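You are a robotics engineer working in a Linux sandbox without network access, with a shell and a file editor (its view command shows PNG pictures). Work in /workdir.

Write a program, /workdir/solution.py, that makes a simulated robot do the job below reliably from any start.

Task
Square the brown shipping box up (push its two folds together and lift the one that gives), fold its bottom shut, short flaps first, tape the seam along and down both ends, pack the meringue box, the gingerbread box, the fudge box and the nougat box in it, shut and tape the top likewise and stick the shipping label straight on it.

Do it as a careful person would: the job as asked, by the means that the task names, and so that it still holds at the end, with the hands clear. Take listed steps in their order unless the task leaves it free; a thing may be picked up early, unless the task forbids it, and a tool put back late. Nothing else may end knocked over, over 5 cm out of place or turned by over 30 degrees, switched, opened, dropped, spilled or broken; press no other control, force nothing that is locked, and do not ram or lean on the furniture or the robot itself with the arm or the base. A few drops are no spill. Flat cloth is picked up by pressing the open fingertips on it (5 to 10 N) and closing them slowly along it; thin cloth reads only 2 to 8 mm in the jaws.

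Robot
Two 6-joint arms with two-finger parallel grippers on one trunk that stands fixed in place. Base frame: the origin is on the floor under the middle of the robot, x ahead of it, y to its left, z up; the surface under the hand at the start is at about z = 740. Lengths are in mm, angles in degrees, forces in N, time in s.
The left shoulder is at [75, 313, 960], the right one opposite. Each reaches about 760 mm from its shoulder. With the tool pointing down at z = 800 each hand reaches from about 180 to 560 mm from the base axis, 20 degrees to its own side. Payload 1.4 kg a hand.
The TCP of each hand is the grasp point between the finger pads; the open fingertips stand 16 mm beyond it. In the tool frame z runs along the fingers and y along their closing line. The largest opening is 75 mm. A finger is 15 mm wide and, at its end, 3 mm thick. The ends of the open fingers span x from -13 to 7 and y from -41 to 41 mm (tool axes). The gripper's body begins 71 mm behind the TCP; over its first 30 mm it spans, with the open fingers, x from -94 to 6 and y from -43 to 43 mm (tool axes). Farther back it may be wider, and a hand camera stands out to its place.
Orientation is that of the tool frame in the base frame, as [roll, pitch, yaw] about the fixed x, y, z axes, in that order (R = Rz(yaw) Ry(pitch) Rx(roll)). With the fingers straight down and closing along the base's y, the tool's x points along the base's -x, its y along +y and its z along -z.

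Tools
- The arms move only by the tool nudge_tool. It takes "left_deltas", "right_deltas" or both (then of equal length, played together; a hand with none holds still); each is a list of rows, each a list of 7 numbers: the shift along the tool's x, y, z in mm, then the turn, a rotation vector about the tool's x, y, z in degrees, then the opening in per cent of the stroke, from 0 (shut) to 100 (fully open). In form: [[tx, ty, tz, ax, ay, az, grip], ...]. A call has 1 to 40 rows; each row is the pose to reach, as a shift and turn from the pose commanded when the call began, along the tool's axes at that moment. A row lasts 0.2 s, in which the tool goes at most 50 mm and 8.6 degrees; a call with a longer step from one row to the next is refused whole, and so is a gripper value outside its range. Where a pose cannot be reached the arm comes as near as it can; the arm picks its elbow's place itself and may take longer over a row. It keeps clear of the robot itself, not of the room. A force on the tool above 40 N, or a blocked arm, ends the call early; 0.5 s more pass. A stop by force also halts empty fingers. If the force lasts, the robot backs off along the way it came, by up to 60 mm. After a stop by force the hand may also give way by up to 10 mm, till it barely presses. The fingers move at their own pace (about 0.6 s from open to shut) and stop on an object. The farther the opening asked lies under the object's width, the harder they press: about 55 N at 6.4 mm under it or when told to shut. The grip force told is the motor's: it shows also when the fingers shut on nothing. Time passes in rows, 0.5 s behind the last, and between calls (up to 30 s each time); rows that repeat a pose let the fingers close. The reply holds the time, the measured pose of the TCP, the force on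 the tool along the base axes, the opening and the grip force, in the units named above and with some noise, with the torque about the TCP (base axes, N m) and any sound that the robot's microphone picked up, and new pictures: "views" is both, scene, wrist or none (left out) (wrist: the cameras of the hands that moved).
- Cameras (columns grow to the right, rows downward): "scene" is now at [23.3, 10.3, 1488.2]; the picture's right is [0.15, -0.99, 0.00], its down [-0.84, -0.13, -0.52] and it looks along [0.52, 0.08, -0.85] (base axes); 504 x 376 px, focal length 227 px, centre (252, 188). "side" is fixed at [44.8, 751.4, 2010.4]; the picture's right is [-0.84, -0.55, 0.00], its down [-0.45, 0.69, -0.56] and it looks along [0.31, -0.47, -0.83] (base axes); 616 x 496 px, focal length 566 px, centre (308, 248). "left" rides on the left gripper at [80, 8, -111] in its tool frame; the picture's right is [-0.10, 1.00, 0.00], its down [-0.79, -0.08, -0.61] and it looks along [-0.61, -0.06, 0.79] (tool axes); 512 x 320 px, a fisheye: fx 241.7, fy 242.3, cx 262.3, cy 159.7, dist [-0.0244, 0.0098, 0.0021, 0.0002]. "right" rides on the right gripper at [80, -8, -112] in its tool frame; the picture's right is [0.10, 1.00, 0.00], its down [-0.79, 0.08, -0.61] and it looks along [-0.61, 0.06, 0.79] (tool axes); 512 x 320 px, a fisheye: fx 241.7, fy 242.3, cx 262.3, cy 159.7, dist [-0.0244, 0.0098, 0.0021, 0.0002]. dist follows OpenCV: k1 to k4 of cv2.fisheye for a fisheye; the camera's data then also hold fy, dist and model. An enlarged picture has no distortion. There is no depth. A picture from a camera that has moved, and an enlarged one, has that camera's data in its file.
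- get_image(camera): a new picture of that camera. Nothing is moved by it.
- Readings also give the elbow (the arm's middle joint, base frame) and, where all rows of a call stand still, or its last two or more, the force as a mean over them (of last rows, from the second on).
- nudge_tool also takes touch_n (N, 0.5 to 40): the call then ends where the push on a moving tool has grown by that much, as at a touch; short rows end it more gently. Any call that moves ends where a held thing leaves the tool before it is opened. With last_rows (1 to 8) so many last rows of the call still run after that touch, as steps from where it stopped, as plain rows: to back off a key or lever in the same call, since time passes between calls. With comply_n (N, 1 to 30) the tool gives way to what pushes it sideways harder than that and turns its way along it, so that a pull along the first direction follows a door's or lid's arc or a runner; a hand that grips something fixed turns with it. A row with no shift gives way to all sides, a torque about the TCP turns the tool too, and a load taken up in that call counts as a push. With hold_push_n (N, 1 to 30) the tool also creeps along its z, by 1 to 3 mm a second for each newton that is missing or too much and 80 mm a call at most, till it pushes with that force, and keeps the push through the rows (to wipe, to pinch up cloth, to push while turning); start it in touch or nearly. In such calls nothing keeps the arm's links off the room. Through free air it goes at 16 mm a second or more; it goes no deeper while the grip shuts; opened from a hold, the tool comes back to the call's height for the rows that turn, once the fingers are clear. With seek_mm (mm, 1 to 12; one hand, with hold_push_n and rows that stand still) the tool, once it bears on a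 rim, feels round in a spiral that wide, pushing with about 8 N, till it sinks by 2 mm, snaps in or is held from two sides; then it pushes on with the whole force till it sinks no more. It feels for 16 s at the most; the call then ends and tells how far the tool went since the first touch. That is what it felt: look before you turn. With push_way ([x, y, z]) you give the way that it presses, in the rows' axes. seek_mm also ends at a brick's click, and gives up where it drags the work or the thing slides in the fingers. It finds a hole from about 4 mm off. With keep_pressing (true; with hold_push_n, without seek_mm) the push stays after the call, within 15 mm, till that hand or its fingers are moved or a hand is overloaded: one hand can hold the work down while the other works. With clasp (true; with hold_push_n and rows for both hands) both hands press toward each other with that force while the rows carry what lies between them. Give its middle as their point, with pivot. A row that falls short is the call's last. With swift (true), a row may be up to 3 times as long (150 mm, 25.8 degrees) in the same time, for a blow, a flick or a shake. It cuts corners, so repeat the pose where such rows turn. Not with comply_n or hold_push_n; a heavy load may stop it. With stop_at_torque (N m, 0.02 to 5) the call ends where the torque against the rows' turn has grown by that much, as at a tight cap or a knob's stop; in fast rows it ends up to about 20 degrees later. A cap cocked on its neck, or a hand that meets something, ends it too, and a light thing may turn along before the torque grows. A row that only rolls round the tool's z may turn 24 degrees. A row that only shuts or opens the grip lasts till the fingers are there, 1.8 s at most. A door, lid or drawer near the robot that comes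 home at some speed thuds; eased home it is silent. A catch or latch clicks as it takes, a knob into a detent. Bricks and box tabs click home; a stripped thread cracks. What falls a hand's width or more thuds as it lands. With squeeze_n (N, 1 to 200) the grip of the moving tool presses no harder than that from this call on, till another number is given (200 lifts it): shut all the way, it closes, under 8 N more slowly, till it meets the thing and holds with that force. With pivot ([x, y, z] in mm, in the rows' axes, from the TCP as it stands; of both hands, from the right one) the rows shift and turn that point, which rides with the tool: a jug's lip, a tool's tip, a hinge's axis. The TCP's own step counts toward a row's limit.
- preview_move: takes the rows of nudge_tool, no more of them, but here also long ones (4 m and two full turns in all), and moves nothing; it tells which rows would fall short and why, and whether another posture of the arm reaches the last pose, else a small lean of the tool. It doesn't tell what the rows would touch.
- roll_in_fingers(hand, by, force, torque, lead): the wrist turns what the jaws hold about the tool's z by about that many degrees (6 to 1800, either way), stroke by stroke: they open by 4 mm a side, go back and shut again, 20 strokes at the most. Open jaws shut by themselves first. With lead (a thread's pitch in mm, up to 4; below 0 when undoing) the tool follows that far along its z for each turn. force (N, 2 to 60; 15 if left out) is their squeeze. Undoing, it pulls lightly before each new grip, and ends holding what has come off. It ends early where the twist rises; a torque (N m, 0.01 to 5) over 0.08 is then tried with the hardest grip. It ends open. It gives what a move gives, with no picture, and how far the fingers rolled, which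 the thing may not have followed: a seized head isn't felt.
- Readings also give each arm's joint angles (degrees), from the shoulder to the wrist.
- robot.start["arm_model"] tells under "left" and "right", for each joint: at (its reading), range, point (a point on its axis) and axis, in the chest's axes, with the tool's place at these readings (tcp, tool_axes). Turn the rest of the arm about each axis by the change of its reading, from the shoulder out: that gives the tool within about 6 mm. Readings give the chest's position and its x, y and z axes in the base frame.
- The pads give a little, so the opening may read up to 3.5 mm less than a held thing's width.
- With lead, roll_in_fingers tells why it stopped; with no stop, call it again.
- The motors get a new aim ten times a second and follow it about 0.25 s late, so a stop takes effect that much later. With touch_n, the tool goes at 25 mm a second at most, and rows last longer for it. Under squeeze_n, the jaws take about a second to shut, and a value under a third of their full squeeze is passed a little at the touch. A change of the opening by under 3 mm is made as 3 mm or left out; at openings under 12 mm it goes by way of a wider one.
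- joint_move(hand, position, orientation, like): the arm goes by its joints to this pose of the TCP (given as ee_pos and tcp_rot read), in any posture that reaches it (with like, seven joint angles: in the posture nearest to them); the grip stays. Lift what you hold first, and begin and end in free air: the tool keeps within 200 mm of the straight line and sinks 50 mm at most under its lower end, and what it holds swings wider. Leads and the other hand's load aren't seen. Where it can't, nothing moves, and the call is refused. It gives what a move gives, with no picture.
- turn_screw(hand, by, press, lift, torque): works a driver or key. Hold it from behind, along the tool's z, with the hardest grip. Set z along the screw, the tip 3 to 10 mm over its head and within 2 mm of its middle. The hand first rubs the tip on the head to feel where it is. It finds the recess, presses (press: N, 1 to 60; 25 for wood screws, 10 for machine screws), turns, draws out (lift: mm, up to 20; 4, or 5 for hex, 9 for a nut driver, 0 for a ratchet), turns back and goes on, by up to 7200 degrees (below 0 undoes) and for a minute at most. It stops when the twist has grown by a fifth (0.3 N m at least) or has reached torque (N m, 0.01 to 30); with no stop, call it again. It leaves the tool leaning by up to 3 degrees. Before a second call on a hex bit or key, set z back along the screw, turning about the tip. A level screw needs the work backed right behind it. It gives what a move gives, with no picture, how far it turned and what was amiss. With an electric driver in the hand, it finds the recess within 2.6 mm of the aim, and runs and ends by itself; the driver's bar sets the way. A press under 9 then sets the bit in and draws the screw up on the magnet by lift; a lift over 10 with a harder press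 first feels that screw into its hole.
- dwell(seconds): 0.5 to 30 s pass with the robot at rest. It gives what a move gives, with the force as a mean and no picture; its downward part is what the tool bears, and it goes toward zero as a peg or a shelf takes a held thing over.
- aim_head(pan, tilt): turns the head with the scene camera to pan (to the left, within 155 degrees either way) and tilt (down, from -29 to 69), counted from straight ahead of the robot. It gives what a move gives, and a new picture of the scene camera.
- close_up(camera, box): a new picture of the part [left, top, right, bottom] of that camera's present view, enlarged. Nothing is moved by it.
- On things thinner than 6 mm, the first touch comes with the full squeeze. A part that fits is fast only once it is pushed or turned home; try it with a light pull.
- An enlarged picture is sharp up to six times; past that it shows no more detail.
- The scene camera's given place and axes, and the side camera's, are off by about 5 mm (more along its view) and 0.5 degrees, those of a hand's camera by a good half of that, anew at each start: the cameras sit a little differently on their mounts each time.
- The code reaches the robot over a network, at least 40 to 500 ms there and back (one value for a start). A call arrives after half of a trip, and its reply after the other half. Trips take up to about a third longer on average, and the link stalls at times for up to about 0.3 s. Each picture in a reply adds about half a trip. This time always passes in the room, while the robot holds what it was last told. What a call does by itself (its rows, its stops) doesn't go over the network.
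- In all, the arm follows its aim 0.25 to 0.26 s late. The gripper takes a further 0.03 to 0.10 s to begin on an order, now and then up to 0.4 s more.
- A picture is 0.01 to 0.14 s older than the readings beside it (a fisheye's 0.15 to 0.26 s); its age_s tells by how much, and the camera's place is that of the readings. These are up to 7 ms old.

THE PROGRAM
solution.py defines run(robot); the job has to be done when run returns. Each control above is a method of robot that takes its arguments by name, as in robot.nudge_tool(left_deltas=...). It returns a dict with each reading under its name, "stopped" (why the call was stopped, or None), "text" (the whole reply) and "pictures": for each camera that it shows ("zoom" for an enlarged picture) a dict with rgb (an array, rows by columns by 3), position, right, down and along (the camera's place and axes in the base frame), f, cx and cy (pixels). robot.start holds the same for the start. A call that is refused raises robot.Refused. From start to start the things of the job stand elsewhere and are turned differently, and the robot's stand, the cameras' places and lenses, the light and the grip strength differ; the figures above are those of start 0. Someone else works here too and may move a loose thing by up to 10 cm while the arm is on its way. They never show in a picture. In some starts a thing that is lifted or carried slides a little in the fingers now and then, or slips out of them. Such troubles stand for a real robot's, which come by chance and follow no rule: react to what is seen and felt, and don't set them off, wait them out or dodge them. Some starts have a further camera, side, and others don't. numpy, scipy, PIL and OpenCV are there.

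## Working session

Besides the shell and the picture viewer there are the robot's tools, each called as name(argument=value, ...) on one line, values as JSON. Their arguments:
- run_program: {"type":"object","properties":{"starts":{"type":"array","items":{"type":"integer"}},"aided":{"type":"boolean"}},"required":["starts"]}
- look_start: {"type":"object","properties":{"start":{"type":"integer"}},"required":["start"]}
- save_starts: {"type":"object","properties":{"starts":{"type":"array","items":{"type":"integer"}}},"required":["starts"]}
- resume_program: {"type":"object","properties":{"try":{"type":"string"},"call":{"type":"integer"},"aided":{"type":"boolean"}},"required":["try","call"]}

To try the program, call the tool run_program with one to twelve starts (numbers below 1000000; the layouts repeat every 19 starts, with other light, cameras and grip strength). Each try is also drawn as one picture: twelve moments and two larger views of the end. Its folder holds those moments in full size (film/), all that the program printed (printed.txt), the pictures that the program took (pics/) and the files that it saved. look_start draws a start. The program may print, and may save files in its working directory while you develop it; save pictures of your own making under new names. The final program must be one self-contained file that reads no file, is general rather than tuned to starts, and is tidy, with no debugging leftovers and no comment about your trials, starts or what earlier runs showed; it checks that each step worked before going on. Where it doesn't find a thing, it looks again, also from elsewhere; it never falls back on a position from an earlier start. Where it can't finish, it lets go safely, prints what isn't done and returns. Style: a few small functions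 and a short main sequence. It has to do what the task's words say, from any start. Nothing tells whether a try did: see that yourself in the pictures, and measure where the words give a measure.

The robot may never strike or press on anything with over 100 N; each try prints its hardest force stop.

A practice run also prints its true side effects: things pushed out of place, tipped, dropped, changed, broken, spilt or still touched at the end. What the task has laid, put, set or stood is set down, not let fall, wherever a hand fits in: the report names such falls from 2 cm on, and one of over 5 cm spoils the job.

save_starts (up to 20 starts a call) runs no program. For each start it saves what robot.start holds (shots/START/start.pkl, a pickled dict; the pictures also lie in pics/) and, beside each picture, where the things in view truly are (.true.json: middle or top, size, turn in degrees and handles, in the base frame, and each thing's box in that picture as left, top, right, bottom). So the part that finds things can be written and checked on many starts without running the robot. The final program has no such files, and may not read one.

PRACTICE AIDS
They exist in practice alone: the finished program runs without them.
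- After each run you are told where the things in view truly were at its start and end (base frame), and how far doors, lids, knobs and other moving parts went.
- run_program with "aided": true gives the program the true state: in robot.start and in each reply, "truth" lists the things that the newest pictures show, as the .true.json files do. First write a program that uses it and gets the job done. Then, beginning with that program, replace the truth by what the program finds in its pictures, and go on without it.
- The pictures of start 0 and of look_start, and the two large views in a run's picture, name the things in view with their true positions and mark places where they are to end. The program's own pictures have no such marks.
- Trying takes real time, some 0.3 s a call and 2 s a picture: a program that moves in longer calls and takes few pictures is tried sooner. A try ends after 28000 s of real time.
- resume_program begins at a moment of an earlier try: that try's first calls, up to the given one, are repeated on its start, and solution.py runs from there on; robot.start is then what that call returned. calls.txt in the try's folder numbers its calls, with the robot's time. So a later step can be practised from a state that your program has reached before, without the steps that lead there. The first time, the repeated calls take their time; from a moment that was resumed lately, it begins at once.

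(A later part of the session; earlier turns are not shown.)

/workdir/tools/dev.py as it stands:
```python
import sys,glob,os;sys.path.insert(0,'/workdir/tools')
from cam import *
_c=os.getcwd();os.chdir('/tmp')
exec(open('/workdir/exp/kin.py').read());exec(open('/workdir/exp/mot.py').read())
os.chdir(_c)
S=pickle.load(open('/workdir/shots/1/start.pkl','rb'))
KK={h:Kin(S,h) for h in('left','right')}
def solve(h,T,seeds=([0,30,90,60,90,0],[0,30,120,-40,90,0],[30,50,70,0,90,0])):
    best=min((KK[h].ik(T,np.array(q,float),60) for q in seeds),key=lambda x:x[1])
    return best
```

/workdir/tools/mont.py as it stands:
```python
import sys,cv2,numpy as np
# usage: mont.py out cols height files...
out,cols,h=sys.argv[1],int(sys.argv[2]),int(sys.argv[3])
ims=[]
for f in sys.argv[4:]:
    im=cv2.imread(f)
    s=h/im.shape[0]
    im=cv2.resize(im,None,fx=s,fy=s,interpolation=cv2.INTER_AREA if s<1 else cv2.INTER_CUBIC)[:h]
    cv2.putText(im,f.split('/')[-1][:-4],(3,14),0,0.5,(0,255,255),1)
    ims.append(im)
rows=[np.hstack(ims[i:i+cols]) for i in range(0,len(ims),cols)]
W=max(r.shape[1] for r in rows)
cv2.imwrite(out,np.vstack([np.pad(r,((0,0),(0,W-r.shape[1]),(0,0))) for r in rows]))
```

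```bash
cd /workdir; cat src/e_square.py src/f_clasp.py src/g_flaps.py
```

```text
# ---------------------------------------------------------------- squaring up

SKEWS = (3, 90, 20, 50, 84, 96, 72, 61, 40, 30, 11)
LEDGE = 60.0     # where along the near edge the lower long flap is pinned


def pin(bench, out, z, pitch, lean):
    """The left hand's shut tips at the upper short flap's near edge."""
    return bench @ hand((CARD - BRIM - out, LEDGE, z), 0, pitch, 90, -lean)


def fork(bench, skew, along, pitch, lean):
    """The right hand with the right fold between its open fingers."""
    fold = np.array([along, -SLOT - 2 * SHORT * cos(skew), 2 * SHORT * sin(skew) + 2 * CARD])
    behind = np.interp(skew, (3, 90, 120, 150), (2, 3, 11, 24))
    return bench @ hand(fold - (0, behind, 14), pitch=pitch, lean=lean) @ shift(y=7.5 / sin(lean))


def pin_trouble(rig, bench, way=(66, 5)):
    return rig.trouble("left", [pin(bench, 20, 7, *way), pin(bench, -14, 12, *way)], rig.around(BOX), 0)


def fork_trouble(rig, bench, stages, way=(-15, 80, 20)):
    forks = [fork(bench @ shift(y=y), skew, *way) for y, skew in stages]
    return rig.trouble("right", forks, rig.around(BOX), 15 / sin(way[2]))


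def forking(rig, bench, stages, alongs):
    """Where along the fold and how steeply the right hand best forks it; the fingers are set for that."""
    ways = [(along, pitch, lean) for lean in (24, 16) for pitch in (85, 78, 70, 92, 62, 54) for along in alongs]
    way = easiest(ways, lambda way: fork_trouble(rig, bench, stages, way))
    rig.grip({"left": 0, "right": 15 / sin(way[2])})
    return way


def make_room(rig, bench):
    """Slide the flat box to where both hands can get at it, unless it lies so; returns its bench frame."""
    def trouble(spot):
        gap = min(clearance(carried(between(bench, spot, t), rim), rig.around(BOX)) for t in (0.3, 0.6, 1))
        return pin_trouble(rig, spot) + fork_trouble(rig, spot, [(-10, 2)]) + 2 * max(12 - gap, 0) + 6 * (spot is not bench)

    def presser(T, z=0):
        return T @ hand((25, -10, 13 + z), 0, 72)

    rim = np.pad(dotted(oblong(BRIM, FOLD, 8), 20)[0], ((0, 0), (0, 1)))
    steps = sorted(((x, y, yaw) for x in range(0, 201, 15) for y in (0, -15, 15, -30, 30) for yaw in (0, -10, 10)),
                   key=lambda step: np.linalg.norm(step * np.array([1, 1, 3])))
    spot = easiest([bench] + [shift(x, y) @ bench @ turn(Z, yaw) for x, y, yaw in steps[1:]], trouble)
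    log("room", (spot - bench)[:2, 3], heading(spot[:3, 0]), round(trouble(bench)), round(trouble(spot)))
    if spot is bench:
        return bench
    side = easiest(HANDS, lambda side: rig.trouble(side, [presser(bench, 90), presser(bench), presser(spot, 90)], rig.around(BOX), 75))
    rig.grip({side: 75})
    rig.travel({side: presser(bench, 90)})
    rig.move({side: presser(bench, 20)})
    confirm(rig, BOX)
    height = rig.touch({side: presser(bench)})[side]
    rig.move({side: presser(bench, height)}, 30, {side: -5 * Z})
    rig.reach({side: presser(spot, height)}, {side: -5 * Z}, within=4)
    dev(rig, "slid!")
    rig.ease({side: [rig.pose(side), shift(z=90) @ rig.pose(side)]})
    rig.remember(BOX, spot, lying(3))
    rig.park()
    return find_lying(rig, (3,))[0]


def pin_ledge(rig, bench, way, top):
    """From the top of the flat box, bring the left tips round onto the lower flap where it juts out."""
    aim_below = 3.5
    for depth in (8, 15, 22):
        rig.move({"left": [pin(bench, 2 - depth, top + 9, *way), pin(bench, 26 - depth, top + 9, *way),
                           pin(bench, 26 - depth, top - aim_below, *way)]}, 40)
        rig.settle("left")
        rig.move({"left": pin(bench, -depth, top - aim_below, *way)}, 25)
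        log("at", at(inv(bench), rig.pose("left")[:3, 3]) - (CARD - BRIM - 0, LEDGE, top))
        sunk = 8 - rig.touch({"left": pin(bench, -depth, top - 8, *way)})["left"]
        log("sunk", sunk)
        if 4 < sunk < 8.7:
            return rig.bear({"left": rig.pose("left")}, {"left": -12 * Z})
        aim_below += 2 * np.sign(6 - sunk)
    raise Miss("the fingers find no hold on the lower flap")


def prise(rig, bench):
    """Take the folds off their dead centre: hold the lower layer down, push the right fold in and lift it."""
    pinning = easiest([(pitch, lean) for pitch in (60, 66, 71) for lean in (5, 15)], lambda way: pin_trouble(rig, bench, way))
    way, left = forking(rig, bench, [(-10, 2), (0, 36)], (-40, -15, 15)), bench[:3, 1]
    landing = {"left": pin(bench, -14, 12.5, *pinning), "right": fork(bench @ shift(y=-10), 2, *way)}
    rig.travel({side: shift(z=100) @ T for side, T in landing.items()})
    rig.move({side: shift(z=22) @ T for side, T in landing.items()})
    confirm(rig, BOX)
    rig.settle(*HANDS)
    heights = rig.touch(landing)
    pin_ledge(rig, bench, pinning, 12.5 + heights["left"])
    level = shift(z=heights["right"]) @ bench
    level = rig.bear({"right": fork(level, 2, *way)}, {"right": 6 * left - 3 * Z})["right"] @ level
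    dev(rig, "pinned")
    for skew, speed, push in ((7, 15, 6), (15, 30, 5), (25, 50, 4), (38, 50, 4)):
        rig.move({"right": fork(level, skew, *way)}, speed, {"right": push * left})
        dev(rig, "up%d" % skew)
    rig.rest(6)
    dev(rig, "held!")
    rig.move({"right": fork(level, 15, *way)}, 60, {"right": left})
    off = fork(level @ shift(y=-8), 12, *way)
    rig.ease({"left": [rig.goal("left"), shift(z=100) @ rig.goal("left") @ shift(z=-20)], "right": [off, shift(z=100) @ off]}, 80)
    rig.park()


def erect(rig, bench, first):
    """Push the folds together, lift the right one and take it past square, since the card springs back."""
    def slide(skew):
        return 2 * SHORT * (cos(min(first, 85)) - cos(min(skew, 85)))

    def stop(skew, way=None):
        along, pitch = way or stopping
        tip = (along, FOLD + 2 - slide(skew), np.interp(skew, (15, 30, 55), (0, 8, 13)))
        return levels["left"] @ hand(tip, pitch=pitch, lean=-np.interp(skew, (20, 85, 115), (0, 33, 53)))

    def lifter(skew):
        return fork(levels["right"] @ shift(y=-slide(skew)), skew, *way)

    left, levels = bench[:3, 1], dict.fromkeys(HANDS, bench)
    ways = [(along, pitch) for pitch in (85, 78, 70, 92, 62, 54) for along in (-15, 10, -38, 35)]
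    stopping = easiest(ways, lambda way: rig.trouble(
        "left", [frame(9 * left) @ stop(first, way), stop(55, way), stop(115, way)], rig.around(BOX), 0))
    way = forking(rig, bench, [(-9, first), (-slide(90), 90), (-slide(90), 138)], (-15, 10, -38, 35))
    beside = {"left": frame(9 * left) @ stop(first), "right": frame(-9 * left) @ lifter(first)}
    rig.travel({side: shift(z=100) @ T for side, T in beside.items()})
    rig.move({side: shift(z=22) @ T for side, T in beside.items()})
    confirm(rig, BOX)
    rig.settle(*HANDS)
    rig.move({"right": shift(z=-3) @ beside["right"]}, 40)
    if first < 25:
        levels["left"] = shift(z=rig.touch({"left": beside["left"]})["left"]) @ bench
    slips = rig.bear({"left": stop(first), "right": shift(z=-3) @ lifter(first)}, {"left": -4 * left - 2 * Z, "right": 4 * left})
    levels = {side: frame(left * (slips[side][:3, 3] @ left)) @ levels[side] for side in HANDS}
    dev(rig, "squeeze")
    for skew in (skew for skew in (12, 25, 40, 55, 70, 85, 100, 115) if skew > first):
        ahead, down = np.interp(skew, (100, 115), (4, 3)), np.interp(skew, (12, 70, 100, 115), (0, 2, 4, 6))
        rig.move({"left": stop(skew), "right": lifter(skew)}, 60, {"left": -ahead * left, "right": ahead * left - down * Z})
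        dev(rig, "th%d" % skew)
        if skew == 25:
            check(find_lying(rig, (25, 15, 4))[1] > 4, "the folds don't give")
    rig.move({"right": lifter(115)}, push={"right": left - 7 * Z})
    rig.ease({"left": [stop(115) @ shift(z=-10), shift(z=20) @ stop(115) @ shift(z=-60)]}, 100)
    rig.remember(BOX, bench @ shift(y=-slide(90)), lying(115))
    rig.park("left")
    for skew, down in ((125, 5), (140, 3)):
        rig.move({"right": lifter(skew)}, 60, {"right": 0.5 * left - down * Z})
    rig.rest(22)
    dev(rig, "held!")
    rig.ease({"right": [lifter(125), lifter(110), lifter(95), frame(40 * Z - 40 * left) @ lifter(90)]})
    rig.remember(BOX, rig.places[BOX], lying(90))
    rig.park()


def square_up(rig):
    bench, skew = find_lying(rig, SKEWS)
    if skew < 10:
        prise(rig, make_room(rig, bench))
        bench, skew = find_lying(rig, (12, 3, 7, 17, 23))
        check(skew > 5, "the folds stay flat")
    if skew < 80:
        erect(rig, bench, skew)
        check(find_lying(rig, SKEWS)[1] > 80, "the box doesn't stay square")

# ---------------------------------------------------------------- turning the box

def upend(rig, hold, half, landing, sweep, roll):
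    """Clasp the box between shut tips off its middle and lift it, so that it swings round under them.

    hold and landing are frames midway between the tips, which are half apart from them along y;
    sweep is how far the box's corners lie from there, and roll how far it rolls on over the edge that lands first.
    """
    def tips(T, tilt, gap=0):
        return {side: T @ shift(y=way * (half + CARD + 2 + gap)) @ turn(Y, tilt) @ hand((0, 0, 0), -45 * way, 0)
                for side, way in WAYS.items()}

    def carry(T, tilt, force, speed, height=None):
        T = T if height is None else shift(z=TABLE + height - T[2, 3]) @ T
        rig.move(tips(T, tilt), speed, {side: -way * force * T[:3, 1] for side, way in WAYS.items()})

    first = easiest((45, 55, 35, 65), lambda tilt: max(
        rig.trouble(side, [T], rig.around(BOX), 0) for side, T in tips(hold, tilt, 20).items()))
    rig.grip(dict.fromkeys(HANDS, 0))
    rig.travel({side: shift(z=70) @ T for side, T in tips(hold, first, 35).items()})
    confirm(rig, BOX)
    rig.move(tips(hold, first, 20), 100)
    rig.settle(*HANDS)
    carry(hold, first, 0, 40)
    carry(hold, first, 7, 40)
    dev(rig, "clasp")
    above = landing @ shift(-roll)
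    carry(between(hold, above, 0.3), 45, 7, 40, sweep - 25)
    dev(rig, "lift!")
    carry(between(hold, above, 0.6), 45, 7, 25, sweep + 12)
    rig.rest(2)
    carry(above, 72, 6, 40, sweep + 12)
    dev(rig, "turned!")
    carry(between(above, landing, 0.2), 72, 6, 30, sweep - 3)
    carry(landing, 72, 6, 30, sweep - 3 - roll / 3)
    dev(rig, "lower")
    carry(shift(z=-6) @ landing, 72, 5, 30)
    dev(rig, "down")
    carry(shift(z=-3) @ landing, 72, 0, 60)
    rig.move(tips(landing, 72, 25), 60)
    rig.move({side: shift(z=70) @ T for side, T in tips(landing, 60, 60).items()})


def stand_up(rig):
    """Stand the squared box on its top flaps."""
    bench, skew = find_lying(rig, (90, 84, 96))
    spot = station(rig, *FOLDING)
    spot[2, 3] = TABLE + BRIM
    upend(rig, bench @ shift(-33, SHORT * (1 - cos(skew)), SHORT + CARD), LONG, spot @ shift(z=33), 185, 20)
    rig.remember(BOX, spot, box_shape(STANDING), [box_room()])
    rig.park()
    find_box(rig, OPEN, OPEN)


def turn_over(rig):
    """Turn the box end over end, from its open flaps onto its taped bottom."""
    seat, _ = find_box(rig, SHUT, OPEN)
    spot, across = station(rig, TAPING[0] - 25, TAPING[1]) @ shift(z=LID - BRIM), turn(Z, -90)
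    upend(rig, seat @ across @ shift(-25, 0, -37), SHORT, spot @ across @ shift(25, 0, 39), 167, 75)
    rig.remember(BOX, spot @ shift(y=-25), box_shape(STANDING), [box_room()])
    rig.park()
    find_box(rig, OPEN, SHUT)

# ---------------------------------------------------------------- the flaps

FAR, NEAR, UPRIGHT = (2, 84, 22), (0, 84, 22), (0, 25, 62)   # pinches: the wall, how far left of its middle, how steep


def pinching(seat, pinch, angle=0, out=0, above=0):
    """The left hand on a long flap that is folded by this angle."""
    wall, along, pitch = pinch
    return seat @ STANDING @ flap_frame(wall, angle) @ hand(((wall - 1) * (along + out), 0, 52 + above), 90 * wall, pitch)


def take_flap(rig, seat, pinch, angle):
    rig.grip({"left": 36})
    rig.travel({"left": pinching(seat, pinch, angle, 15, 55)})
    rig.settle("left")
    rig.move({"left": pinching(seat, pinch, angle)}, 50)
    rig.settle("left")
    rig.grip({"left": 0})
    dev(rig, "pinch %.1f" % rig.opening("left"))
    check(1.2 < rig.opening("left") < 7, "the fingers missed the flap")


def bend(rig, seat, pinch, first):
    """Take a long flap and roll it in as far as the arm allows; returns that angle."""
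    take_flap(rig, seat, pinch, first)
    angle = next((a for a in range(78, 54, -4) if rig.arms["left"].strain(pinching(seat, pinch, a)) < 9), 54)
    rig.move({"left": [pinching(seat, pinch, a) for a in np.linspace(first, angle, 6)]}, 60, {"left": -5 * Z})
    dev(rig, "bent %d" % angle)
    return angle


def leave_flap(rig, seat, pinch, angle):
    rig.ease({"left": pinching(seat, pinch, angle)})
    rig.grip({"left": 26})
    off = pinching(seat, pinch, angle, 32, 12) if pinch != UPRIGHT else pinching(seat, pinch, angle, 10, 25)
    rig.move({"left": [off, shift(z=55) @ pinching(seat, pinch, angle / 2, 35, 20)]}, 100)


def drag(rig, seat, spot, pinch, angle):
    """Drag the box to a spot by its pinched flap, and let go."""
    rig.ease({"left": [shift(z=8) @ pinching(between(seat, spot, t), pinch, angle) for t in np.linspace(0, 1, 5)]}, 50)
    rig.reach({"left": pinching(spot, pinch, angle)}, most=4)
    dev(rig, "moved!")
    leave_flap(rig, spot, pinch, angle)
    rig.remember(BOX, spot, rig.shapes[BOX], [box_room()])
    rig.park()


def bring_box(rig, place, upper, lower, flaps=(0, 2)):
    """Find the box, and drag it to a station unless it is there; returns its seat and its flaps' angles."""
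    for _ in range(3):
        seat, upper = find_box(rig, upper, lower, flaps)
        spot, angle = station(rig, *place), upper[0]
        if angle > 75 or (np.abs((spot - seat)[:2, 3]) < (18, 28)).all() and apart(seat, spot)[1] < 7:
            return seat, upper
        pinch = NEAR if angle > 25 else UPRIGHT
        take_flap(rig, seat, pinch, angle)
        drag(rig, seat, spot, pinch, angle)
    raise Miss("the box can't be brought to its place")


def fold_short(rig, lower):
    """Fold both short flaps together, so that their pushes cancel, and hold them far in till the creases set."""
    def hands(angle, gap=0):
        return {side: seat @ hand(at(STANDING @ flap_frame(wall, angle), (0, -CARD - gap, 58)), 0, pitch, lean=lean)
                for side, wall, pitch, lean in (("left", 3, 68, -26), ("right", 1, 60, 26))}

    seat, upper = bring_box(rig, FOLDING, OPEN, lower, range(4))
    first = max(min(upper[1::2]), 0)
    rig.grip(dict.fromkeys(HANDS, 0))
    rig.travel({side: shift(z=55) @ T for side, T in hands(first, 18).items()})
    confirm(rig, BOX)
    rig.move(hands(first, 18), 100)
    rig.settle(*HANDS)
    rig.move(hands(first), 40)
    angles = [first] + [a for a in (10, 20, 30, 45, 60, 75, 90, 105, 120, 132, 136) if a > first]
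    for before, angle in zip(angles, angles[1:]):
        swivels = {side: turn(way * seat[:3, 0], angle - before) for side, way in WAYS.items()}
        rig.move(hands(angle), 40, {side: at(swivels[side], rig.arms[side].firmer(9)) for side in HANDS})
        if angle in (30, 90, 120): dev(rig, "f%d" % angle)
    rig.rest(15)
    dev(rig, "held!")
    rig.ease(hands(96), 40)
    rig.move({side: frame(way * 60 * seat[:3, 1] + 130 * Z) @ rig.goal(side) for side, way in WAYS.items()})
    rig.park()
    check(min(find_box(rig, TUCKED, lower, (1, 3))[1][1::2]) > 68, "the short flaps don't stay in")


def fold_long(rig, lower):
    """Crease both long flaps and drag the box to where it is taped. The short flaps would jam them, so they are kept down."""
    def presser(angle, gap=0):
        return seat @ hand(at(STANDING @ flap_frame(2, angle), (-10, -CARD - gap, 63)), 0, 55)

    seat, upper = bring_box(rig, FOLDING, TUCKED, lower)
    holder, angle = seat @ hand((-22, 0, DEEP - 4), 0, 60), upper[2]
    rig.grip({"right": 75})
    if angle < 28:
        rig.travel({"right": shift(z=25) @ holder @ shift(z=-100)})
        confirm(rig, BOX)
        rig.move({"right": shift(z=10) @ holder @ shift(z=-40)})
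        rig.settle("right")
        rig.reach({"right": holder})
        dev(rig, "hold")
        angle = bend(rig, seat, FAR, angle)
        rig.ease({"right": [shift(z=45) @ holder @ shift(z=-25), shift(z=20) @ presser(angle)]}, 120)
        rig.settle("right")
        rig.move({"right": presser(angle)}, 40)
        rig.move({"right": presser(angle), "left": pinching(seat, FAR, angle)}, push={"right": -7 * Z, "left": FREE})
        leave_flap(rig, seat, FAR, angle)
    else:
        rig.travel({"right": shift(z=60) @ presser(angle)})
        rig.move({"right": presser(angle)}, 40)
    rig.move({"right": presser(90)}, 40, {"right": -8 * Z})
    dev(rig, "flat!")
    angle = bend(rig, seat, NEAR, upper[0])
    rig.ease({"right": [presser(70), presser(52, 5), presser(52, 5) @ shift(z=-80)]})
    dev(rig, "rightoff")
    rig.rest(8)
    drag(rig, seat, station(rig, *TAPING), NEAR, 0.6 * angle)
    check(min(find_box(rig, CREASED, lower, (0, 2))[1]) > 28, "the long flaps don't stay in")
```

```bash
cd /workdir; cat src/h_gun.py src/i_tape.py src/j_pack.py src/k_label.py src/m_main.py
```

```text
# ---------------------------------------------------------------- the tape gun

GUN_BALLS = [(-48, 0, 0, 22), (-10, 0, 0, 22), (30, 0, 0, 22), (*ROLL, 60), (185, -10, 0, 36), (*ROLLER, 28)]
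WIELD = hand((45, 0, -10), 0, 88, 180)                # the right hand's grasp for taping
VISE = turn(X, 180) @ hand((0, 0, -10), 0, 90, 180)   # the left hand's, from the other side
SWAP = aim((330, 0, 1130), -Y, X)                     # where the grasp is changed


def carrying(rig):
    """The right hand's grasp in which it reaches the gun's place on the table."""
    return easiest([hand((38, 0, -10), 0, pitch) for pitch in (72, 80, 62, 54)], lambda grasp: rig.trouble(
        "right", [shift(z=z) @ rig.places[GUN] @ grasp for z in (0, 110)], rig.around(GUN), 46))


def bear_gun(rig, side, grasp):
    check(17 < rig.opening(side) < 26, "the gun isn't in the fingers")
    rig.arms[side].hold(GUN, grasp, GUN_BALLS, ((100, 8, 0), 5.3), ROLLER)


def see_gun(rig, side):
    """Look how the gun sits in a hand; returns its pose."""
    arm, shape = rig.arms[side], SHAPES[GUN]
    rig.rest()
    guess = rig.pose(side) @ inv(arm.grasp)
    gun, fit = locate(Edges(rig.look(*middle(guess, shape))), shape.lines, guess, (12, 3, 10, 0, 12, 2), shape.solids,
                      rig.blocks())
    log("see gun", side, (inv(guess) @ gun)[:3, 3], rotvec(inv(guess) @ gun), round(fit, 2))
    check(fit > 0.3, "the gun can't be made out in the hand")
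    bear_gun(rig, side, inv(gun) @ rig.pose(side))
    return gun


def hand_over(rig, giver, grasp):
    """Let the other hand take the gun in the air."""
    taker = OTHER[giver]
    rig.travel({giver: SWAP @ rig.arms[giver].grasp})
    rig.settle(giver)
    T = see_gun(rig, giver) @ grasp
    rig.grip({taker: 52})
    rig.travel({taker: T @ shift(z=-65)})
    rig.settle(taker)
    rig.move({taker: T}, 50)
    rig.settle(taker)
    rig.grip({taker: 0})
    bear_gun(rig, taker, grasp)
    rig.arms[giver].hold()
    rig.ease({side: rig.goal(side) for side in HANDS})
    rig.grip({giver: 52})
    rig.move({giver: rig.goal(giver) @ shift(z=-65)}, 80)


def lift_gun(rig):
    gun = find(rig, GUN)
    grasp = carrying(rig)
    T = gun @ grasp
    rig.grip({"right": 46})
    rig.travel({"right": shift(z=110) @ T})
    confirm(rig, GUN, "right")
    rig.move({"right": shift(z=45) @ T})
    rig.settle("right")
    rig.move({"right": T}, 50)
    rig.settle("right")
    rig.grip({"right": 0})
    bear_gun(rig, "right", grasp)
    rig.ease({"right": [shift(z=20) @ T, shift(-15, 0, 120) @ T]})


def hold_gun(rig, grasp):
    """Get the gun into the right hand in this grasp, with the left hand for a vise."""
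    left, right = (rig.arms[side] for side in HANDS)
    if GUN not in (left.thing, right.thing):
        lift_gun(rig)
    for _ in range(3):
        if right.thing == GUN:
            rig.travel({"right": SWAP @ right.grasp})
            see_gun(rig, "right")
            far, angle = apart(right.grasp, grasp)
            if far < 14 and angle < 9:
                return rig.park("left")
            hand_over(rig, "right", VISE)
        hand_over(rig, "left", grasp)
    raise Miss("the gun doesn't sit right in the hand")


def put_gun(rig):
    """Lay the gun back in its place."""
    home, arm = rig.places[GUN], rig.arms["right"]
    hold_gun(rig, carrying(rig))
    T = home @ arm.grasp
    rig.travel({"right": shift(z=110) @ T})
    rig.move({"right": shift(z=22) @ T}, 100)
    rig.settle("right")
    rig.move({"right": T}, 25)
    arm.hold()
    rig.ease({"right": T})
    rig.rest()
    rig.grip({"right": 46})
    rig.move({"right": shift(z=90) @ T}, 100)
    rig.park()
    far, angle = apart(find(rig, GUN), home)
    rig.remember(GUN, home, SHAPES[GUN])
    check(far < 25 and angle < 15, "the gun doesn't lie in its place")

# ---------------------------------------------------------------- taping

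# A seam frame lies on the middle of the seam: x toward the end nearer the robot, z up.
END, RIM = LONG + CARD, 12.0     # where the end walls are, and the roller's radius


def hold_shut(rig, seat):
    """Press both long flaps down with the left hand's two fingers."""
    holder = seat @ hand((0, 72, LID), -90, 45)
    aside = frame(-5 * seat[:3, 0])
    rig.grip({"left": 72})
    rig.travel({"left": aside @ shift(z=85) @ holder})
    confirm(rig, BOX)
    rig.settle("left")
    rig.move({"left": aside @ shift(z=45) @ holder}, 40)
    rig.move({"left": shift(z=20) @ holder}, 40, {"left": -10 * Z})
    rig.arms["left"].grip = 82
    rig.reach({"left": holder}, {"left": -15 * Z}, most=4)
    height = at(inv(holder @ turn(Y, -135)), rig.pose("left")[:3, 3])[2]
    dev(rig, "shut! %.1f" % height)
    check(height < 12, "the long flaps don't go down")


def hold_down(rig, seat):
    """Press on the taped top with the left hand's tips, so that the box stays while its end is taped."""
    presser = seat @ hand((68, 15, LID + 2), -160, 45, -60)
    rig.grip({"left": 0})
    rig.travel({"left": shift(z=45) @ presser})
    rig.settle("left")
    rig.move({"left": presser}, 40)
    rig.reach({"left": presser}, {"left": -20 * Z}, most=4)


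def let_go(rig, away):
    rig.ease({"left": [rig.goal("left"), shift(z=30) @ rig.goal("left") @ shift(z=-away)]})
    rig.park("left")


def run_tape(rig, seat, force):
    """Roll the tape up the far end, along the seam and down the near end, and cut it there."""
    seam, arm, wall = seat @ shift(z=LID) @ turn(Z, 90), rig.arms["right"], END + RIM

    def pose(s, z, slope):
        """The hand, with the roller at (s, z) and the handle rising at this slope behind it."""
        return seam @ aim((s, 0, z), Y, (-cos(slope), 0, -sin(slope))) @ frame(-ROLLER) @ arm.grasp

    def note(*a):
        log(a, at(inv(seam) @ rig.pose("right"), arm.point), "trim", seam[:3, :3].T @ arm.trim, rig.sounds.count("rip"), rig.sounds.count("snap"))

    def bring(s, z, slope, ahead=0, down=0, within=2):
        rig.reach({"right": pose(s, z, slope)}, {"right": seam[:3, :3] @ (ahead, 0, -down)}, within=within)
        note(s, z, slope, ahead, down)

    def roll(s, z, slope, ahead=0, down=0):
        press = seam[:3, :3] @ (ahead, 0, -down)
        rig.move({"right": pose(s, z, slope)}, 30, {"right": press + arm.trim})
        arm.catch_up(press, 6)
        note(s, z, slope, ahead, down)

    rig.travel({"right": pose(-wall - 35, 10, 97)})
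    hold_shut(rig, seat)
    bring(-wall - 14, -68, 97)
    bring(-wall - 1, -68, 97, within=4)
    rig.sounds = ""
    for z in (-68, -68, -57, -46, -35, -24, -13):
        roll(-wall, z, 97, force - 2)
    dev(rig, "wall1")
    check("rip" in rig.sounds, "the tape doesn't take")
    bring(-wall, -8, 97, 5, within=4)
    bring(-wall - 1, -6, 97, 0.01, within=4)
    bring(-wall - 2, 20, 97, within=3)
    bring(-99, 18, 97)
    for down in (2, 6, force):
        bring(-99, RIM, 97, 0, down)
    for s in range(-87, 107, 12):
        roll(s, RIM, np.interp(s, (-99, -20, 50, 100), (97, 72, 55, 47)), 0, force)
        if s == -15:
            dev(rig, "mid!")
            let_go(rig, 40)
        if s == 93:
            hold_down(rig, seat)
    bring(106, RIM + 1, 47, 0, 0.01, within=4)
    bring(wall + 8, RIM + 2, 47, within=3)
    bring(wall + 6, -15, 47)
    for ahead in (2, 5, force - 2):
        bring(wall, -15, 47, -ahead)
    for z in (-27, -40, -53, -66):
        roll(wall, z, 47, 2 - force)
    dev(rig, "down!")
    for slope in (53, 59):
        bring(wall, -66, slope, -6, within=4)
    rig.ease({"right": [pose(wall + 30, -66, 60), pose(wall + 30, 40, 60)]}, 40)
    let_go(rig, 0)


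def tape_gaps(rig, seat):
    """How many centimetres of the seam and of the near end show no tape."""
    picture, seam = rig.look(at(seat, 30 * Z), 150), seat @ shift(z=LID) @ turn(Z, 90)
    line = [(s, 0) for s in range(-100, 105, 10)] + [(END, z) for z in (-12, -22, -32)]
    tint = tints(picture, at(seam, [[(s, y, z) for y in (-12, -8, 8, 12, -44, -36, 36, 44)] for s, z in line]))
    orange = tint[..., 0] - tint[..., 1]
    contrast = orange[:, :4].mean(1) - orange[:, 4:].mean(1)
    log("tape", (100 * contrast).round())
    return np.sum(contrast < 0.07)


def tape(rig, lower):
    """Tape the upper end; where that leaves gaps, once more and harder."""
    seat, _ = bring_box(rig, TAPING, CREASED, lower)
    for force in (11, 14):
        hold_gun(rig, WIELD)
        run_tape(rig, seat, force)
        rig.park()
        seat, _ = find_box(rig, SHUT, lower)
        if tape_gaps(rig, seat) < 2:
            return
    raise Miss("the tape has gaps")

# ---------------------------------------------------------------- packing

# Each hand packs two things side by side in the half of the box that is farther from it.
BERTHS = (("left", 29), ("left", -29), ("right", 29), ("right", -29))
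FLOOR = 2 * CARD - LID                                # the height of the box's floor in its seat


def take_sweet(rig, name, side):
    """Pick a sweet box up by its long sides, with the hand slanting along it."""
    (length, width, height), _ = SWEETS[name]

    def grasp(pitch):
        return hand((length / 2 - 34, 0, max(height - 19, 12)), 0, pitch)

    ways = [(rig.places[name] @ turn(Z, way), pitch) for pitch in (57, 63, 51, 70, 45, 78, 39) for way in (0, 180)]
    place, pitch = easiest(ways, lambda way: rig.trouble(
        side, [shift(z=z) @ way[0] @ grasp(way[1]) for z in (0, 90)], rig.around(name), width + 24))
    T = place @ grasp(pitch)
    rig.grip({side: width + 24})
    rig.travel({side: shift(z=90) @ T})
    confirm(rig, name, side)
    rig.move({side: shift(z=32) @ T})
    rig.settle(side)
    rig.move({side: T}, 50)
    rig.settle(side)
    rig.grip({side: 0}, squeeze=22)
    rig.rest()
    dev(rig, "grip %.1f" % rig.opening(side))
    check(abs(rig.opening(side) - width) < 6, f"the fingers missed the {name}")
    rig.arms[side].hold(name, grasp(pitch), [(x, 0, height / 2, 30) for x in (-28, 0, 28)])
    del rig.rooms[name]
    rig.move({side: shift(z=90) @ T}, 100)


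def stow(rig, name, seat, side, row):
    """Set a held sweet box down in its berth; the slanting hand only just fits in."""
    (length, width, _), _ = SWEETS[name]
    base, arm = seat @ turn(Z, -90 * WAYS[side]), rig.arms[side]
    pitch = np.clip(-np.degrees(np.arcsin(arm.grasp[2, 2])), 53, 63)
    ends = at(hand((0, 0, 0), 0, pitch) @ inv(arm.grasp), [(-length / 2, 0, 0), (length / 2, 0, 0)])

    def pose(height, back=0, slant=0):
        T = base @ hand((68 - 1.1 * (pitch - 57) - back, row, height - ends[:, 2].min()), 0, pitch)
        return turn(np.cross(T[:3, 3] - arm.pivots[0], Z) * (1, 1, 0) / 450, slant, T[:3, 3]) @ T

    slant = easiest((0, 5, 10, 15, 20), lambda slant: arm.strain(pose(BRIM + 20, 20, slant)))
    way = [pose(BRIM + 20, 20, slant), pose(BRIM - 45, 4, slant / 3), pose(BRIM - 110), pose(FLOOR + 12)]
    rig.travel({side: way[0]})
    confirm(rig, BOX)
    for T in way:
        rig.move({side: T}, 60)
        rig.settle(side)
        dev(rig, "in")
    rig.move({side: pose(FLOOR - 2)}, 25)
    rig.rest()
    high = rig.pose(side)[2, 3] - pose(FLOOR)[2, 3]
    dev(rig, "down! %.1f" % high)
    check(abs(rig.opening(side) - width) < 6 and high < 15, f"the {name} didn't get down to the box's floor")
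    rig.grip({side: width + 9})
    arm.hold()
    rig.move({side: way[2::-1]}, 80)


def pack(rig, name):
    seat, _ = bring_box(rig, FOLDING, OPEN, SHUT)
    side = next((side for side in HANDS if rig.arms[side].thing == name), None)
    if not side:
        y = find(rig, name)[1, 3]
        side = max(rig.berths, key=lambda berth: WAYS[berth[0]] * y)[0]
        take_sweet(rig, name, side)
    berth = next(berth for berth in rig.berths if berth[0] == side)
    stow(rig, name, seat, *berth)
    rig.berths.remove(berth)
    rig.park()

# ---------------------------------------------------------------- the label

def take_label(rig, spot):
    """Pinch the label's free end at a slant, in a grasp that also suits its spot, and peel it off the feeder."""
    def way(grasp):
        places = (-40, 35), (-35, -8), (0, -8), (0, 0), (3, 25), (10, 55), (-20, 100)
        return [label @ shift(x, 0, z) @ grasp for x, z in places]

    label = find(rig, LABEL)
    grasps = [hand((-41, 0, 12.5), 0, 30, roll) @ turn(Y, veer) for veer in (0, -15, 15, -30, 30) for roll in (-90, 90)]
    grasp = easiest(grasps, lambda grasp: rig.trouble("left", way(grasp) + [spot @ grasp], rig.around(LABEL, BOX), 42))
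    above, before, under, on, *peeling = way(grasp)
    rig.grip({"left": 42})
    rig.travel({"left": above})
    rig.move({"left": before}, 80)
    confirm(rig, LABEL)
    rig.settle("left")
    rig.move({"left": under}, 30)
    rig.settle("left")
    rig.grip({"left": 14})
    rig.move({"left": on}, 30)
    rig.settle("left")
    rig.grip({"left": 0})
    dev(rig, "pinch! %.1f" % rig.opening("left"), label[:3, 3], 110)
    rig.arms["left"].hold(LABEL, grasp, [(x, 0, 0, 38) for x in (-19, 19)])
    rig.move({"left": peeling}, 30)
    rig.park()
    if label_shows(rig, label, 25)[1] > 0.75:
        rig.arms["left"].hold()
        raise Miss("the label stayed on the feeder")


def label_shows(rig, guess, spread):
    """Where a label lies near a guess, and how well its edges show."""
    T, fit = locate(Edges(rig.look(guess[:3, 3], 110)), SHAPES[LABEL].lines, guess, (spread, spread, 0, 0, 0, 20))
    log("label", (inv(guess) @ T)[:3, 3], round(apart(T, guess)[1], 1), round(fit, 2))
    return T, fit


def lay_label(rig, label):
    """Lay the held label down, far end first, and press it on with the right hand's tips."""
    def held(x, z):
        return label @ shift(x, 0, z) @ grasp

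    def dab(x):
        T = label @ hand((x, 0, 0), 60, 60)
        rig.ease({"right": [rig.goal("right"), shift(z=max(T[2, 3] + 16 - rig.goal("right")[2, 3], 0)) @ rig.goal("right")]})
        rig.move({"right": shift(z=14) @ T}, 80)
        rig.settle("right")
        rig.move({"right": T}, 30)
        rig.reach({"right": T}, {"right": -10 * Z})
        dev(rig, "dab", None, 110)

    grasp = rig.arms["left"].grasp
    rig.grip({"right": 0})
    rig.travel({"left": held(22, 100)})
    confirm(rig, BOX)
    for x, z in ((22, 62), (19, 50), (10, 30), (3, 12), (0, 2)):
        rig.move({"left": held(x, z)}, 30)
        rig.settle("left")
    dev(rig, "laid!", None, 130)
    rig.travel({"right": label @ hand((38, 0, 60), 60, 60)})
    dab(38)
    dab(5)
    rig.grip({"left": 13})
    rig.arms["left"].hold()
    rig.move({"left": [held(-35, 4), held(-50, 70)]}, 30)
    rig.park("left")
    dab(-38)
    rig.ease({"right": [rig.goal("right"), shift(z=40) @ rig.goal("right")]})
    rig.park()


def stick_label(rig):
    """Stick the label on the left half of the top, along the seam."""
    middle_of_half = shift(SHORT / 2, 0, LID) @ turn(Z, -90)
    if rig.arms["left"].thing != LABEL:
        take_label(rig, rig.places[BOX] @ middle_of_half)
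    lay_label(rig, find_box(rig, SHUT, SHUT)[0] @ middle_of_half)
    aimed = find_box(rig, SHUT, SHUT)[0] @ middle_of_half
    label, fit = label_shows(rig, aimed, 25)
    check(fit > 0.6 and apart(label, aimed)[1] < 8, "the label doesn't lie straight on the box")

# ---------------------------------------------------------------- the job

def look_round(rig):
    """Park the arms, learn the head's height over the table from the flat box, and find the things."""
    for side in HANDS:
        rig.anchor(side)
    rig.swing(dict.fromkeys(HANDS, PARKED))
    rig.camera = rig.note(rig.robot.aim_head(pan=0, tilt=55))["pictures"]["scene"]
    bench, _ = find_lying(rig, (3,))
    shape = lying(2)
    seen, _ = locate(Edges(rig.look(bench[:3, 3], 165)), shape.lines, bench, (12, 12, 18, 1, 1, 1), shape.solids, rig.blocks())
    rig.camera_error = shift(z=TABLE - seen[2, 3]) @ rig.camera_error
    log("camera z", TABLE - seen[2, 3])
    for name in SHAPES:
        find(rig, name)


def closing(end, lower):
    return [(f"fold the {end}'s short flaps", fold_short, lower), (f"fold the {end}'s long flaps", fold_long, lower),
            (f"tape the {end}", tape, lower), ("put the tape gun back", put_gun)]


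STEPS = [("find the things", look_round), *((f"calibrate the {side} arm", calibrate, side) for side in HANDS),
         ("square the box up", square_up), ("stand it bottom up", stand_up), *closing("bottom", OPEN),
         ("turn the box over", turn_over), *((f"pack the {name}", pack, name) for name in SWEETS),
         *closing("top", SHUT), ("stick the label on", stick_label)]


TRIES = 4


def attempt(rig, step, *arguments):
    """Try a step up to four times, with the hands drawn back in between; returns what went wrong last, if it failed."""
    trouble = None
    for _ in range(TRIES):
        try:
            if trouble:
                rig.withdraw()
            step(rig, *arguments)
            return None
        except (Miss, rig.robot.Refused) as miss:
            log("MISS", step.__name__, miss)
            trouble = str(miss)
    return trouble


def run(robot):
    rig = Rig(robot)
    for i, (name, step, *arguments) in enumerate(STEPS):
        trouble = attempt(rig, step, *arguments)
        if trouble:
            attempt(rig, Rig.withdraw)
            if GUN in (arm.thing for arm in rig.arms.values()):
                attempt(rig, put_gun)
            print(f"Stopped, because {trouble}. Not done:", "; ".join(name for name, *_ in STEPS[i:]))
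            return
```

```bash
cd /workdir; cat exp/dev.py mk.sh l.sh m.sh; ls tools; ./l.sh 090_start14 | head -90
```

```text
# ---- dev helpers
import pickle,os,time as _time
np.set_printoptions(precision=1,suppress=True,linewidth=200)
LOG=open('log.txt','w');ALL=set();CUR=[''];NOPIC=[False]
def log(*a): print(*a,file=LOG,flush=True)
def things(r): return {t['name'].replace('brown shipping box','').strip():t for t in r.get('truth',[])}
class Counted:
    def __init__(s,robot,n=0): s._r,s.n,s.start,s.Refused=robot,n,robot.start,robot.Refused
    def __getattr__(s,k):
        f=getattr(s._r,k)
        def g(**a):
            s.n+=1;r=f(**a)
            for l in r['text'].splitlines():
                if 'heard' in l and 'rip' not in l: log('  #%d'%s.n,l)
            return r
        return g
def dev(g,tag,P=None,rad=240):
    if NOPIC[0] or not('!' in tag or CUR[0] in ALL): return
    if P is None: P=g.places[BOX][:3,3]*(1,1,0)+(0,0,850)
    p=g.side or g.camera;P=np.array(P,float);size=np.array(p['rgb'].shape[1::-1])
    half=np.minimum(size/size[1]*rad*scale(p,P),size/2).astype(int);m=np.clip(project(p,P),half,size-half).astype(int)
    r=g.robot.close_up(camera='side' if g.side else 'scene',box=np.r_[m-half,m+half].tolist())
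    os.makedirs('s',exist_ok=True);im=r['pictures']['zoom']['rgb'][:,:,::-1].copy()
    cv2.putText(im,'%d %s'%(g.robot.n,tag),(4,22),0,.7,(0,255,255),2);cv2.imwrite('s/%04d.png'%g.robot.n,im)
    t=things(r)
    log('#%d'%g.robot.n,tag,'|',' '.join(f"{''.join(w[0] for w in k.split())}={v['now']:.0f}" for k,v in sorted(t.items()) if 'now' in v and abs(v['now'])>1.6),'| in',t.get('inside',{}).get('top'),t.get('inside',{}).get('yaw'),'| tips',g.pose('left')[:3,3],g.pose('right')[:3,3],'| F',np.round(g.last['left_force']).astype(int),np.round(g.last['right_force']).astype(int))
def save(g,name):
    os.makedirs('ck',exist_ok=True)
    pickle.dump(({n:(dict((k,tuple(s)) for k,s in v.items()) if n=='shapes' else v) for n,v in vars(g).items() if n not in('robot','arms')},{h:vars(a) for h,a in g.arms.items()},g.robot.n),open(f'ck/{name}.pkl','wb'))
def load(robot,path):
    G,A,n=pickle.load(open(path,'rb'))
    g=Rig.__new__(Rig);vars(g).update(G);g.robot=Counted(robot,n);g.arms={};g.shapes={k:Shape(*s) for k,s in g.shapes.items()}
    for h in A: g.arms[h]=Arm.__new__(Arm);vars(g.arms[h]).update(A[h])
    return g
UN=[0]
def unreach(*a):
    UN[0]+=1
    if UN[0]<4 or UN[0]%20==0: log('UNREACH',UN[0],*a)
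_attempt,_Rig,_steps=attempt,Rig.__init__,list(STEPS)
def attempt(g,step,*a):
    i=next((i for i,s in enumerate(_steps) if s[1:]==(step,*a) and i>getattr(g,'done',-1)),None);CUR[0]=step.__name__;UN[0]=0
    if i is not None: save(g,'%02d'%i)
    log('==',i,step.__name__,'call',g.robot.n,'t=%.0f'%g.last['time'],_time.strftime('%H:%M'))
    r=_attempt(g,step,*a)
    if r: log('GAVE UP')
    if i is not None: g.done=i
    if i==len(_steps)-1 and not r: log('ALL DONE t=%.0f'%g.last['time'],_time.strftime('%H:%M'))
    return r
NO=int(os.getcwd().split('start')[-1].split('_')[0]) if 'start' in os.getcwd() else -1
_calibrate=calibrate
def calibrate(g,side):
    f='/workdir/cache/%d_%s.npy'%(NO,side)
    if os.path.exists(f): g.arms[side].error=np.load(f);return
    _calibrate(g,side);np.save(f,g.arms[side].error)
for _i in (1,2): _steps[_i]=(_steps[_i][0],calibrate,_steps[_i][2])
_withdraw=Rig.withdraw
def withdraw(g): dev(g,'miss!');_withdraw(g)
Rig.withdraw=withdraw
_run=run
def run(robot):
    global STEPS
    if RESUME:
        g=load(robot,'/workdir/runs/%s/ck/%02d.pkl'%RESUME);STEPS=_steps[RESUME[1]:LAST+1];Rig.__init__=lambda s,r:vars(s).update(vars(g))
    else:
        STEPS=_steps[:LAST+1];robot=Counted(robot)
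        def init(s,r): _Rig(s,r);s.side=r.start['pictures'].get('side')
        Rig.__init__=init
    _run(robot)
RESUME,LAST=None,99
def tries(n):
    global TRIES
    TRIES=n
#!/bin/bash
# mk.sh ['python lines'] : dev build
cd /workdir; cat src/[a-y]_*.py exp/dev.py > solution.py; echo "$1" >> solution.py; python3 -m py_compile solution.py
#!/bin/bash
# l.sh RUN [grep-pattern] : condensed log
cd /workdir; for d in runs/$1*; do echo "### $d"; grep -E "${2:-^==|MISS|STOP|UNREACH|heard|DONE|route}" $d/log.txt | cut -c1-${W:-200}; tail -n 6 $d/printed.txt | cut -c1-200; done
#!/bin/bash
# m.sh RUN from to [cols height]: montage of dev shots between two call numbers
cd /workdir; d=$(ls -d runs/$1* | head -1); python3 tools/mont.py view/a.png ${4:-5} ${5:-300} $(for f in $d/s/*.png; do n=$((10#$(basename $f .png))); [ $n -ge $2 -a $n -le $3 ] && echo $f; done)
cal1.py
cal2.py
cal3.py
cal4.py
cam.py
dev.py
dry.py
fit.py
lay.py
mont.py
ov.py
pick.py
sheet.py
sub.py
v.py
### runs/090_start14
== 0 look_round call 0 t=0 15:31
== 1 calibrate call 16 t=7 15:31
== 2 calibrate call 48 t=75 15:32
== 3 square_up call 80 t=131 15:33
UNREACH 1 right 2 [31.  78.3 22.9 62.2 94.1 18.8]
UNREACH 2 right 9 [30.7 82.9 13.6 66.9 94.2 19.2]
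UNREACH 3 right 16 [30.4 83.  13.6 66.8 94.3 19.6]
UNREACH 20 right 50 [29.  83.4 13.6 66.7 94.9 21.7]
MISS square_up the box doesn't stay square
== None withdraw call 185 t=326 15:38
Stopped, because the box doesn't stay square. Not done: square the box up
```

```bash
cd /workdir; cat runs/090_start14/log.txt | cut -c1-220; ls runs/090_start14/s; ./m.sh 090_start14 0 999 5 300
```

```text
== 0 look_round call 0 t=0 15:31
search 3 [378.5 -29.3 740. ] 15.8 0.26
search 3 [457.9  -9.5 740. ] 16.0 0.45
camera z 8.858308474270643
found shipping label [527.3 296.  815. ] -18.4 0.81 0.96
found tape gun [ 383.8 -280.2  769. ] 2.6 0.78 0.82
found meringue box [364.8 279.1 740. ] 89.5 0.58 0.83
found gingerbread box [338.3 402.1 740. ] -150.7 0.7 0.76
found fudge box [ 318.7 -400.4  740. ] 34.7 0.45 0.83
found nougat box [ 545.7 -463.8  740. ] -87.9 0.59 0.88
== 1 calibrate call 16 t=7 15:31
cal 7 0.7285053355916722 [-0.   0.1  0.4 -2.  -2.4 -2.4 -6.2  5.7  2.1]
== 2 calibrate call 48 t=75 15:32
cal 9 0.9222837527632316 [ 0.2  0.5  0.1 -0.9  2.1  0.5 -7.4  3.6  0.2]
== 3 square_up call 80 t=131 15:33
search 3 [460.2  -9.  740. ] 16.0 0.47
easiest 114  31.9
room [105.  15.] 5.990948525820978 50 28
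easiest 1 right 71.0
confirm shipping box [ 0.9 -0.4  0. ] 0.0 0.55
touch {'right': np.float64(9.5)}
UNREACH 1 right 2 [31.  78.3 22.9 62.2 94.1 18.8]
UNREACH 2 right 9 [30.7 82.9 13.6 66.9 94.2 19.2]
UNREACH 3 right 16 [30.4 83.  13.6 66.8 94.3 19.6]
UNREACH 20 right 50 [29.  83.4 13.6 66.7 94.9 21.7]
#93 slid! | bw=178 lw=2 | in [445.0, 64.0, 824.0] -79.0 | tips [ 259.4  485.7 1001. ] [547.8 -23.2 751.3] | F [2 3 2] [-2  1  4]
search 3 [575.4  13.  740. ] 10.4 0.22
search 3 [499.7  -4.5 740. ] 11.0 0.49
easiest 0 [60, 5] 0.0
easiest 23 [15, 78, 16] 17.2
confirm shipping box [-4.6  1.5  0. ] 0.4 0.43
touch {'right': np.float64(11.8), 'left': np.float64(0.6)}
at [ 7.4  1.8 -5.3]
touch {'left': np.float64(-0.4)}
sunk 8.369644433321582
bear {'left': array([-1.6,  0.4, -2.3])}
bear {'right': array([-2.2,  2.6, -2.5])}
#127 pinned | bw=178 lw=2 | in [455.0, 66.0, 824.0] -80.0 | tips [371.5  32.4 742.8] [ 543.6 -161.7  755.6] | F [-1  0 16] [11 -4  3]
#129 up7 | bw=178 lw=2 | in [455.0, 66.0, 824.0] -80.0 | tips [371.5  32.4 742.8] [ 543.9 -160.8  756.8] | F [-2  0 17] [-1 -5 -4]
#131 up15 | bw=172 lw=8 | in [455.0, 66.0, 824.0] -80.0 | tips [371.7  32.6 743. ] [ 544.4 -159.5  772.5] | F [-1  0 17] [ 2 -4 -6]
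#133 up25 | bw=166 lw=14 | in [451.0, 66.0, 827.0] -80.0 | tips [371.2  32.  743. ] [ 542.  -156.7  796.6] | F [-2  1 17] [ 2 -6 -5]
#135 up38 | bw=150 rw=30 | in [454.0, 66.0, 824.0] -80.0 | tips [371.4  32.2 743.1] [ 541.  -139.4  832. ] | F [-1  0 16] [ 0 -5 -4]
#137 held! | bw=149 lw=31 rw=31 | in [454.0, 67.0, 824.0] -80.0 | tips [371.6  32.4 742.7] [ 540.9 -138.3  833.8] | F [-2  0 17] [ 1 -5 -3]
search 12 [507.2  -4.4 740. ] 9.3 0.47
easiest 2 [-38, 85] 0.7
easiest 11 [35, 70, 24] 1.8
confirm shipping box [ 0.4 -0.3  0. ] 0.1 0.51
touch {'left': np.float64(11.9)}
bear {'left': array([  4.6, -12.5,   6.6]), 'right': array([-5.2, 15.5, -0.7])}
#159 squeeze | bw=172 lw=8 | in [448.0, 81.0, 824.0] -81.0 | tips [454.9 150.7 766.4] [ 556.1 -149.7  762. ] | F [-10   5   1] [12 -3 -1]
#161 th25 | bw=164 lw=16 | in [447.0, 83.0, 824.0] -81.0 | tips [453.  134.3 766.8] [ 554.2 -145.5  788.4] | F [ 7 -2  0] [-2 -3 -5]
search 15 [499.6  11.2 740. ] 8.7 0.47
#164 th40 | bw=171 lw=9 | in [445.0, 92.0, 839.0] -81.0 | tips [453.3 123.4 768.8] [ 554.7 -145.4  820.1] | F [ 8 -1 -1] [-1 -2 -4]
#166 th55 | bw=178 lw=2 | in [443.0, 97.0, 850.0] -80.0 | tips [455.1 100.3 772.6] [ 558.1 -146.4  846. ] | F [6 2 3] [ 0 -3 -5]
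#168 th70 | bw=178 lw=2 | in [444.0, 85.0, 853.0] -79.0 | tips [460.5  71.9 780.7] [ 563.3 -155.1  861. ] | F [3 6 7] [-2 -2 -5]
#170 th85 | bw=178 lw=2 | in [446.0, 65.0, 855.0] -78.0 | tips [468.6  33.2 789.3] [ 569.4 -172.2  865.4] | F [-11  12   9] [-8 -6 -5]
#172 th100 | bw=178 lw=2 | in [440.0, 73.0, 853.0] -75.0 | tips [472.3  25.1 795. ] [ 579.1 -157.5  861.2] | F [1 1 4] [20 -7  1]
#174 th115 | bw=178 lw=2 | in [428.0, 86.0, 849.0] -74.0 | tips [466.2  25.  793.7] [ 569.7 -137.5  841.1] | F [-2  8 10] [ 10 -11   1]
#181 held! | bw=151 ftf=2 | in [424.0, 78.0, 826.0] -77.0 | tips [ 263.3  488.4 1008.7] [ 544.  -124.3  819.6] | F [ 2  0 -3] [  4 -16   8]
search 96 [ 530.1 -153.   740. ] 13.8 0.26
search 3 [484.3   4.5 740. ] 14.7 0.48
MISS square_up the box doesn't stay square
GAVE UP
== None withdraw call 185 t=326 15:38
#186 miss! |  | in [423.0, 69.0, 823.0] -75.0 | tips [ 263.4  488.9 1009.1] [ 253.9 -481.   998. ] | F [ 1  0 -2] [ 5 -4  4]
0093.png
0127.png
0129.png
0131.png
0133.png
0135.png
0137.png
0159.png
0161.png
0164.png
0166.png
0168.png
0170.png
0172.png
0174.png
0181.png
0186.png
```

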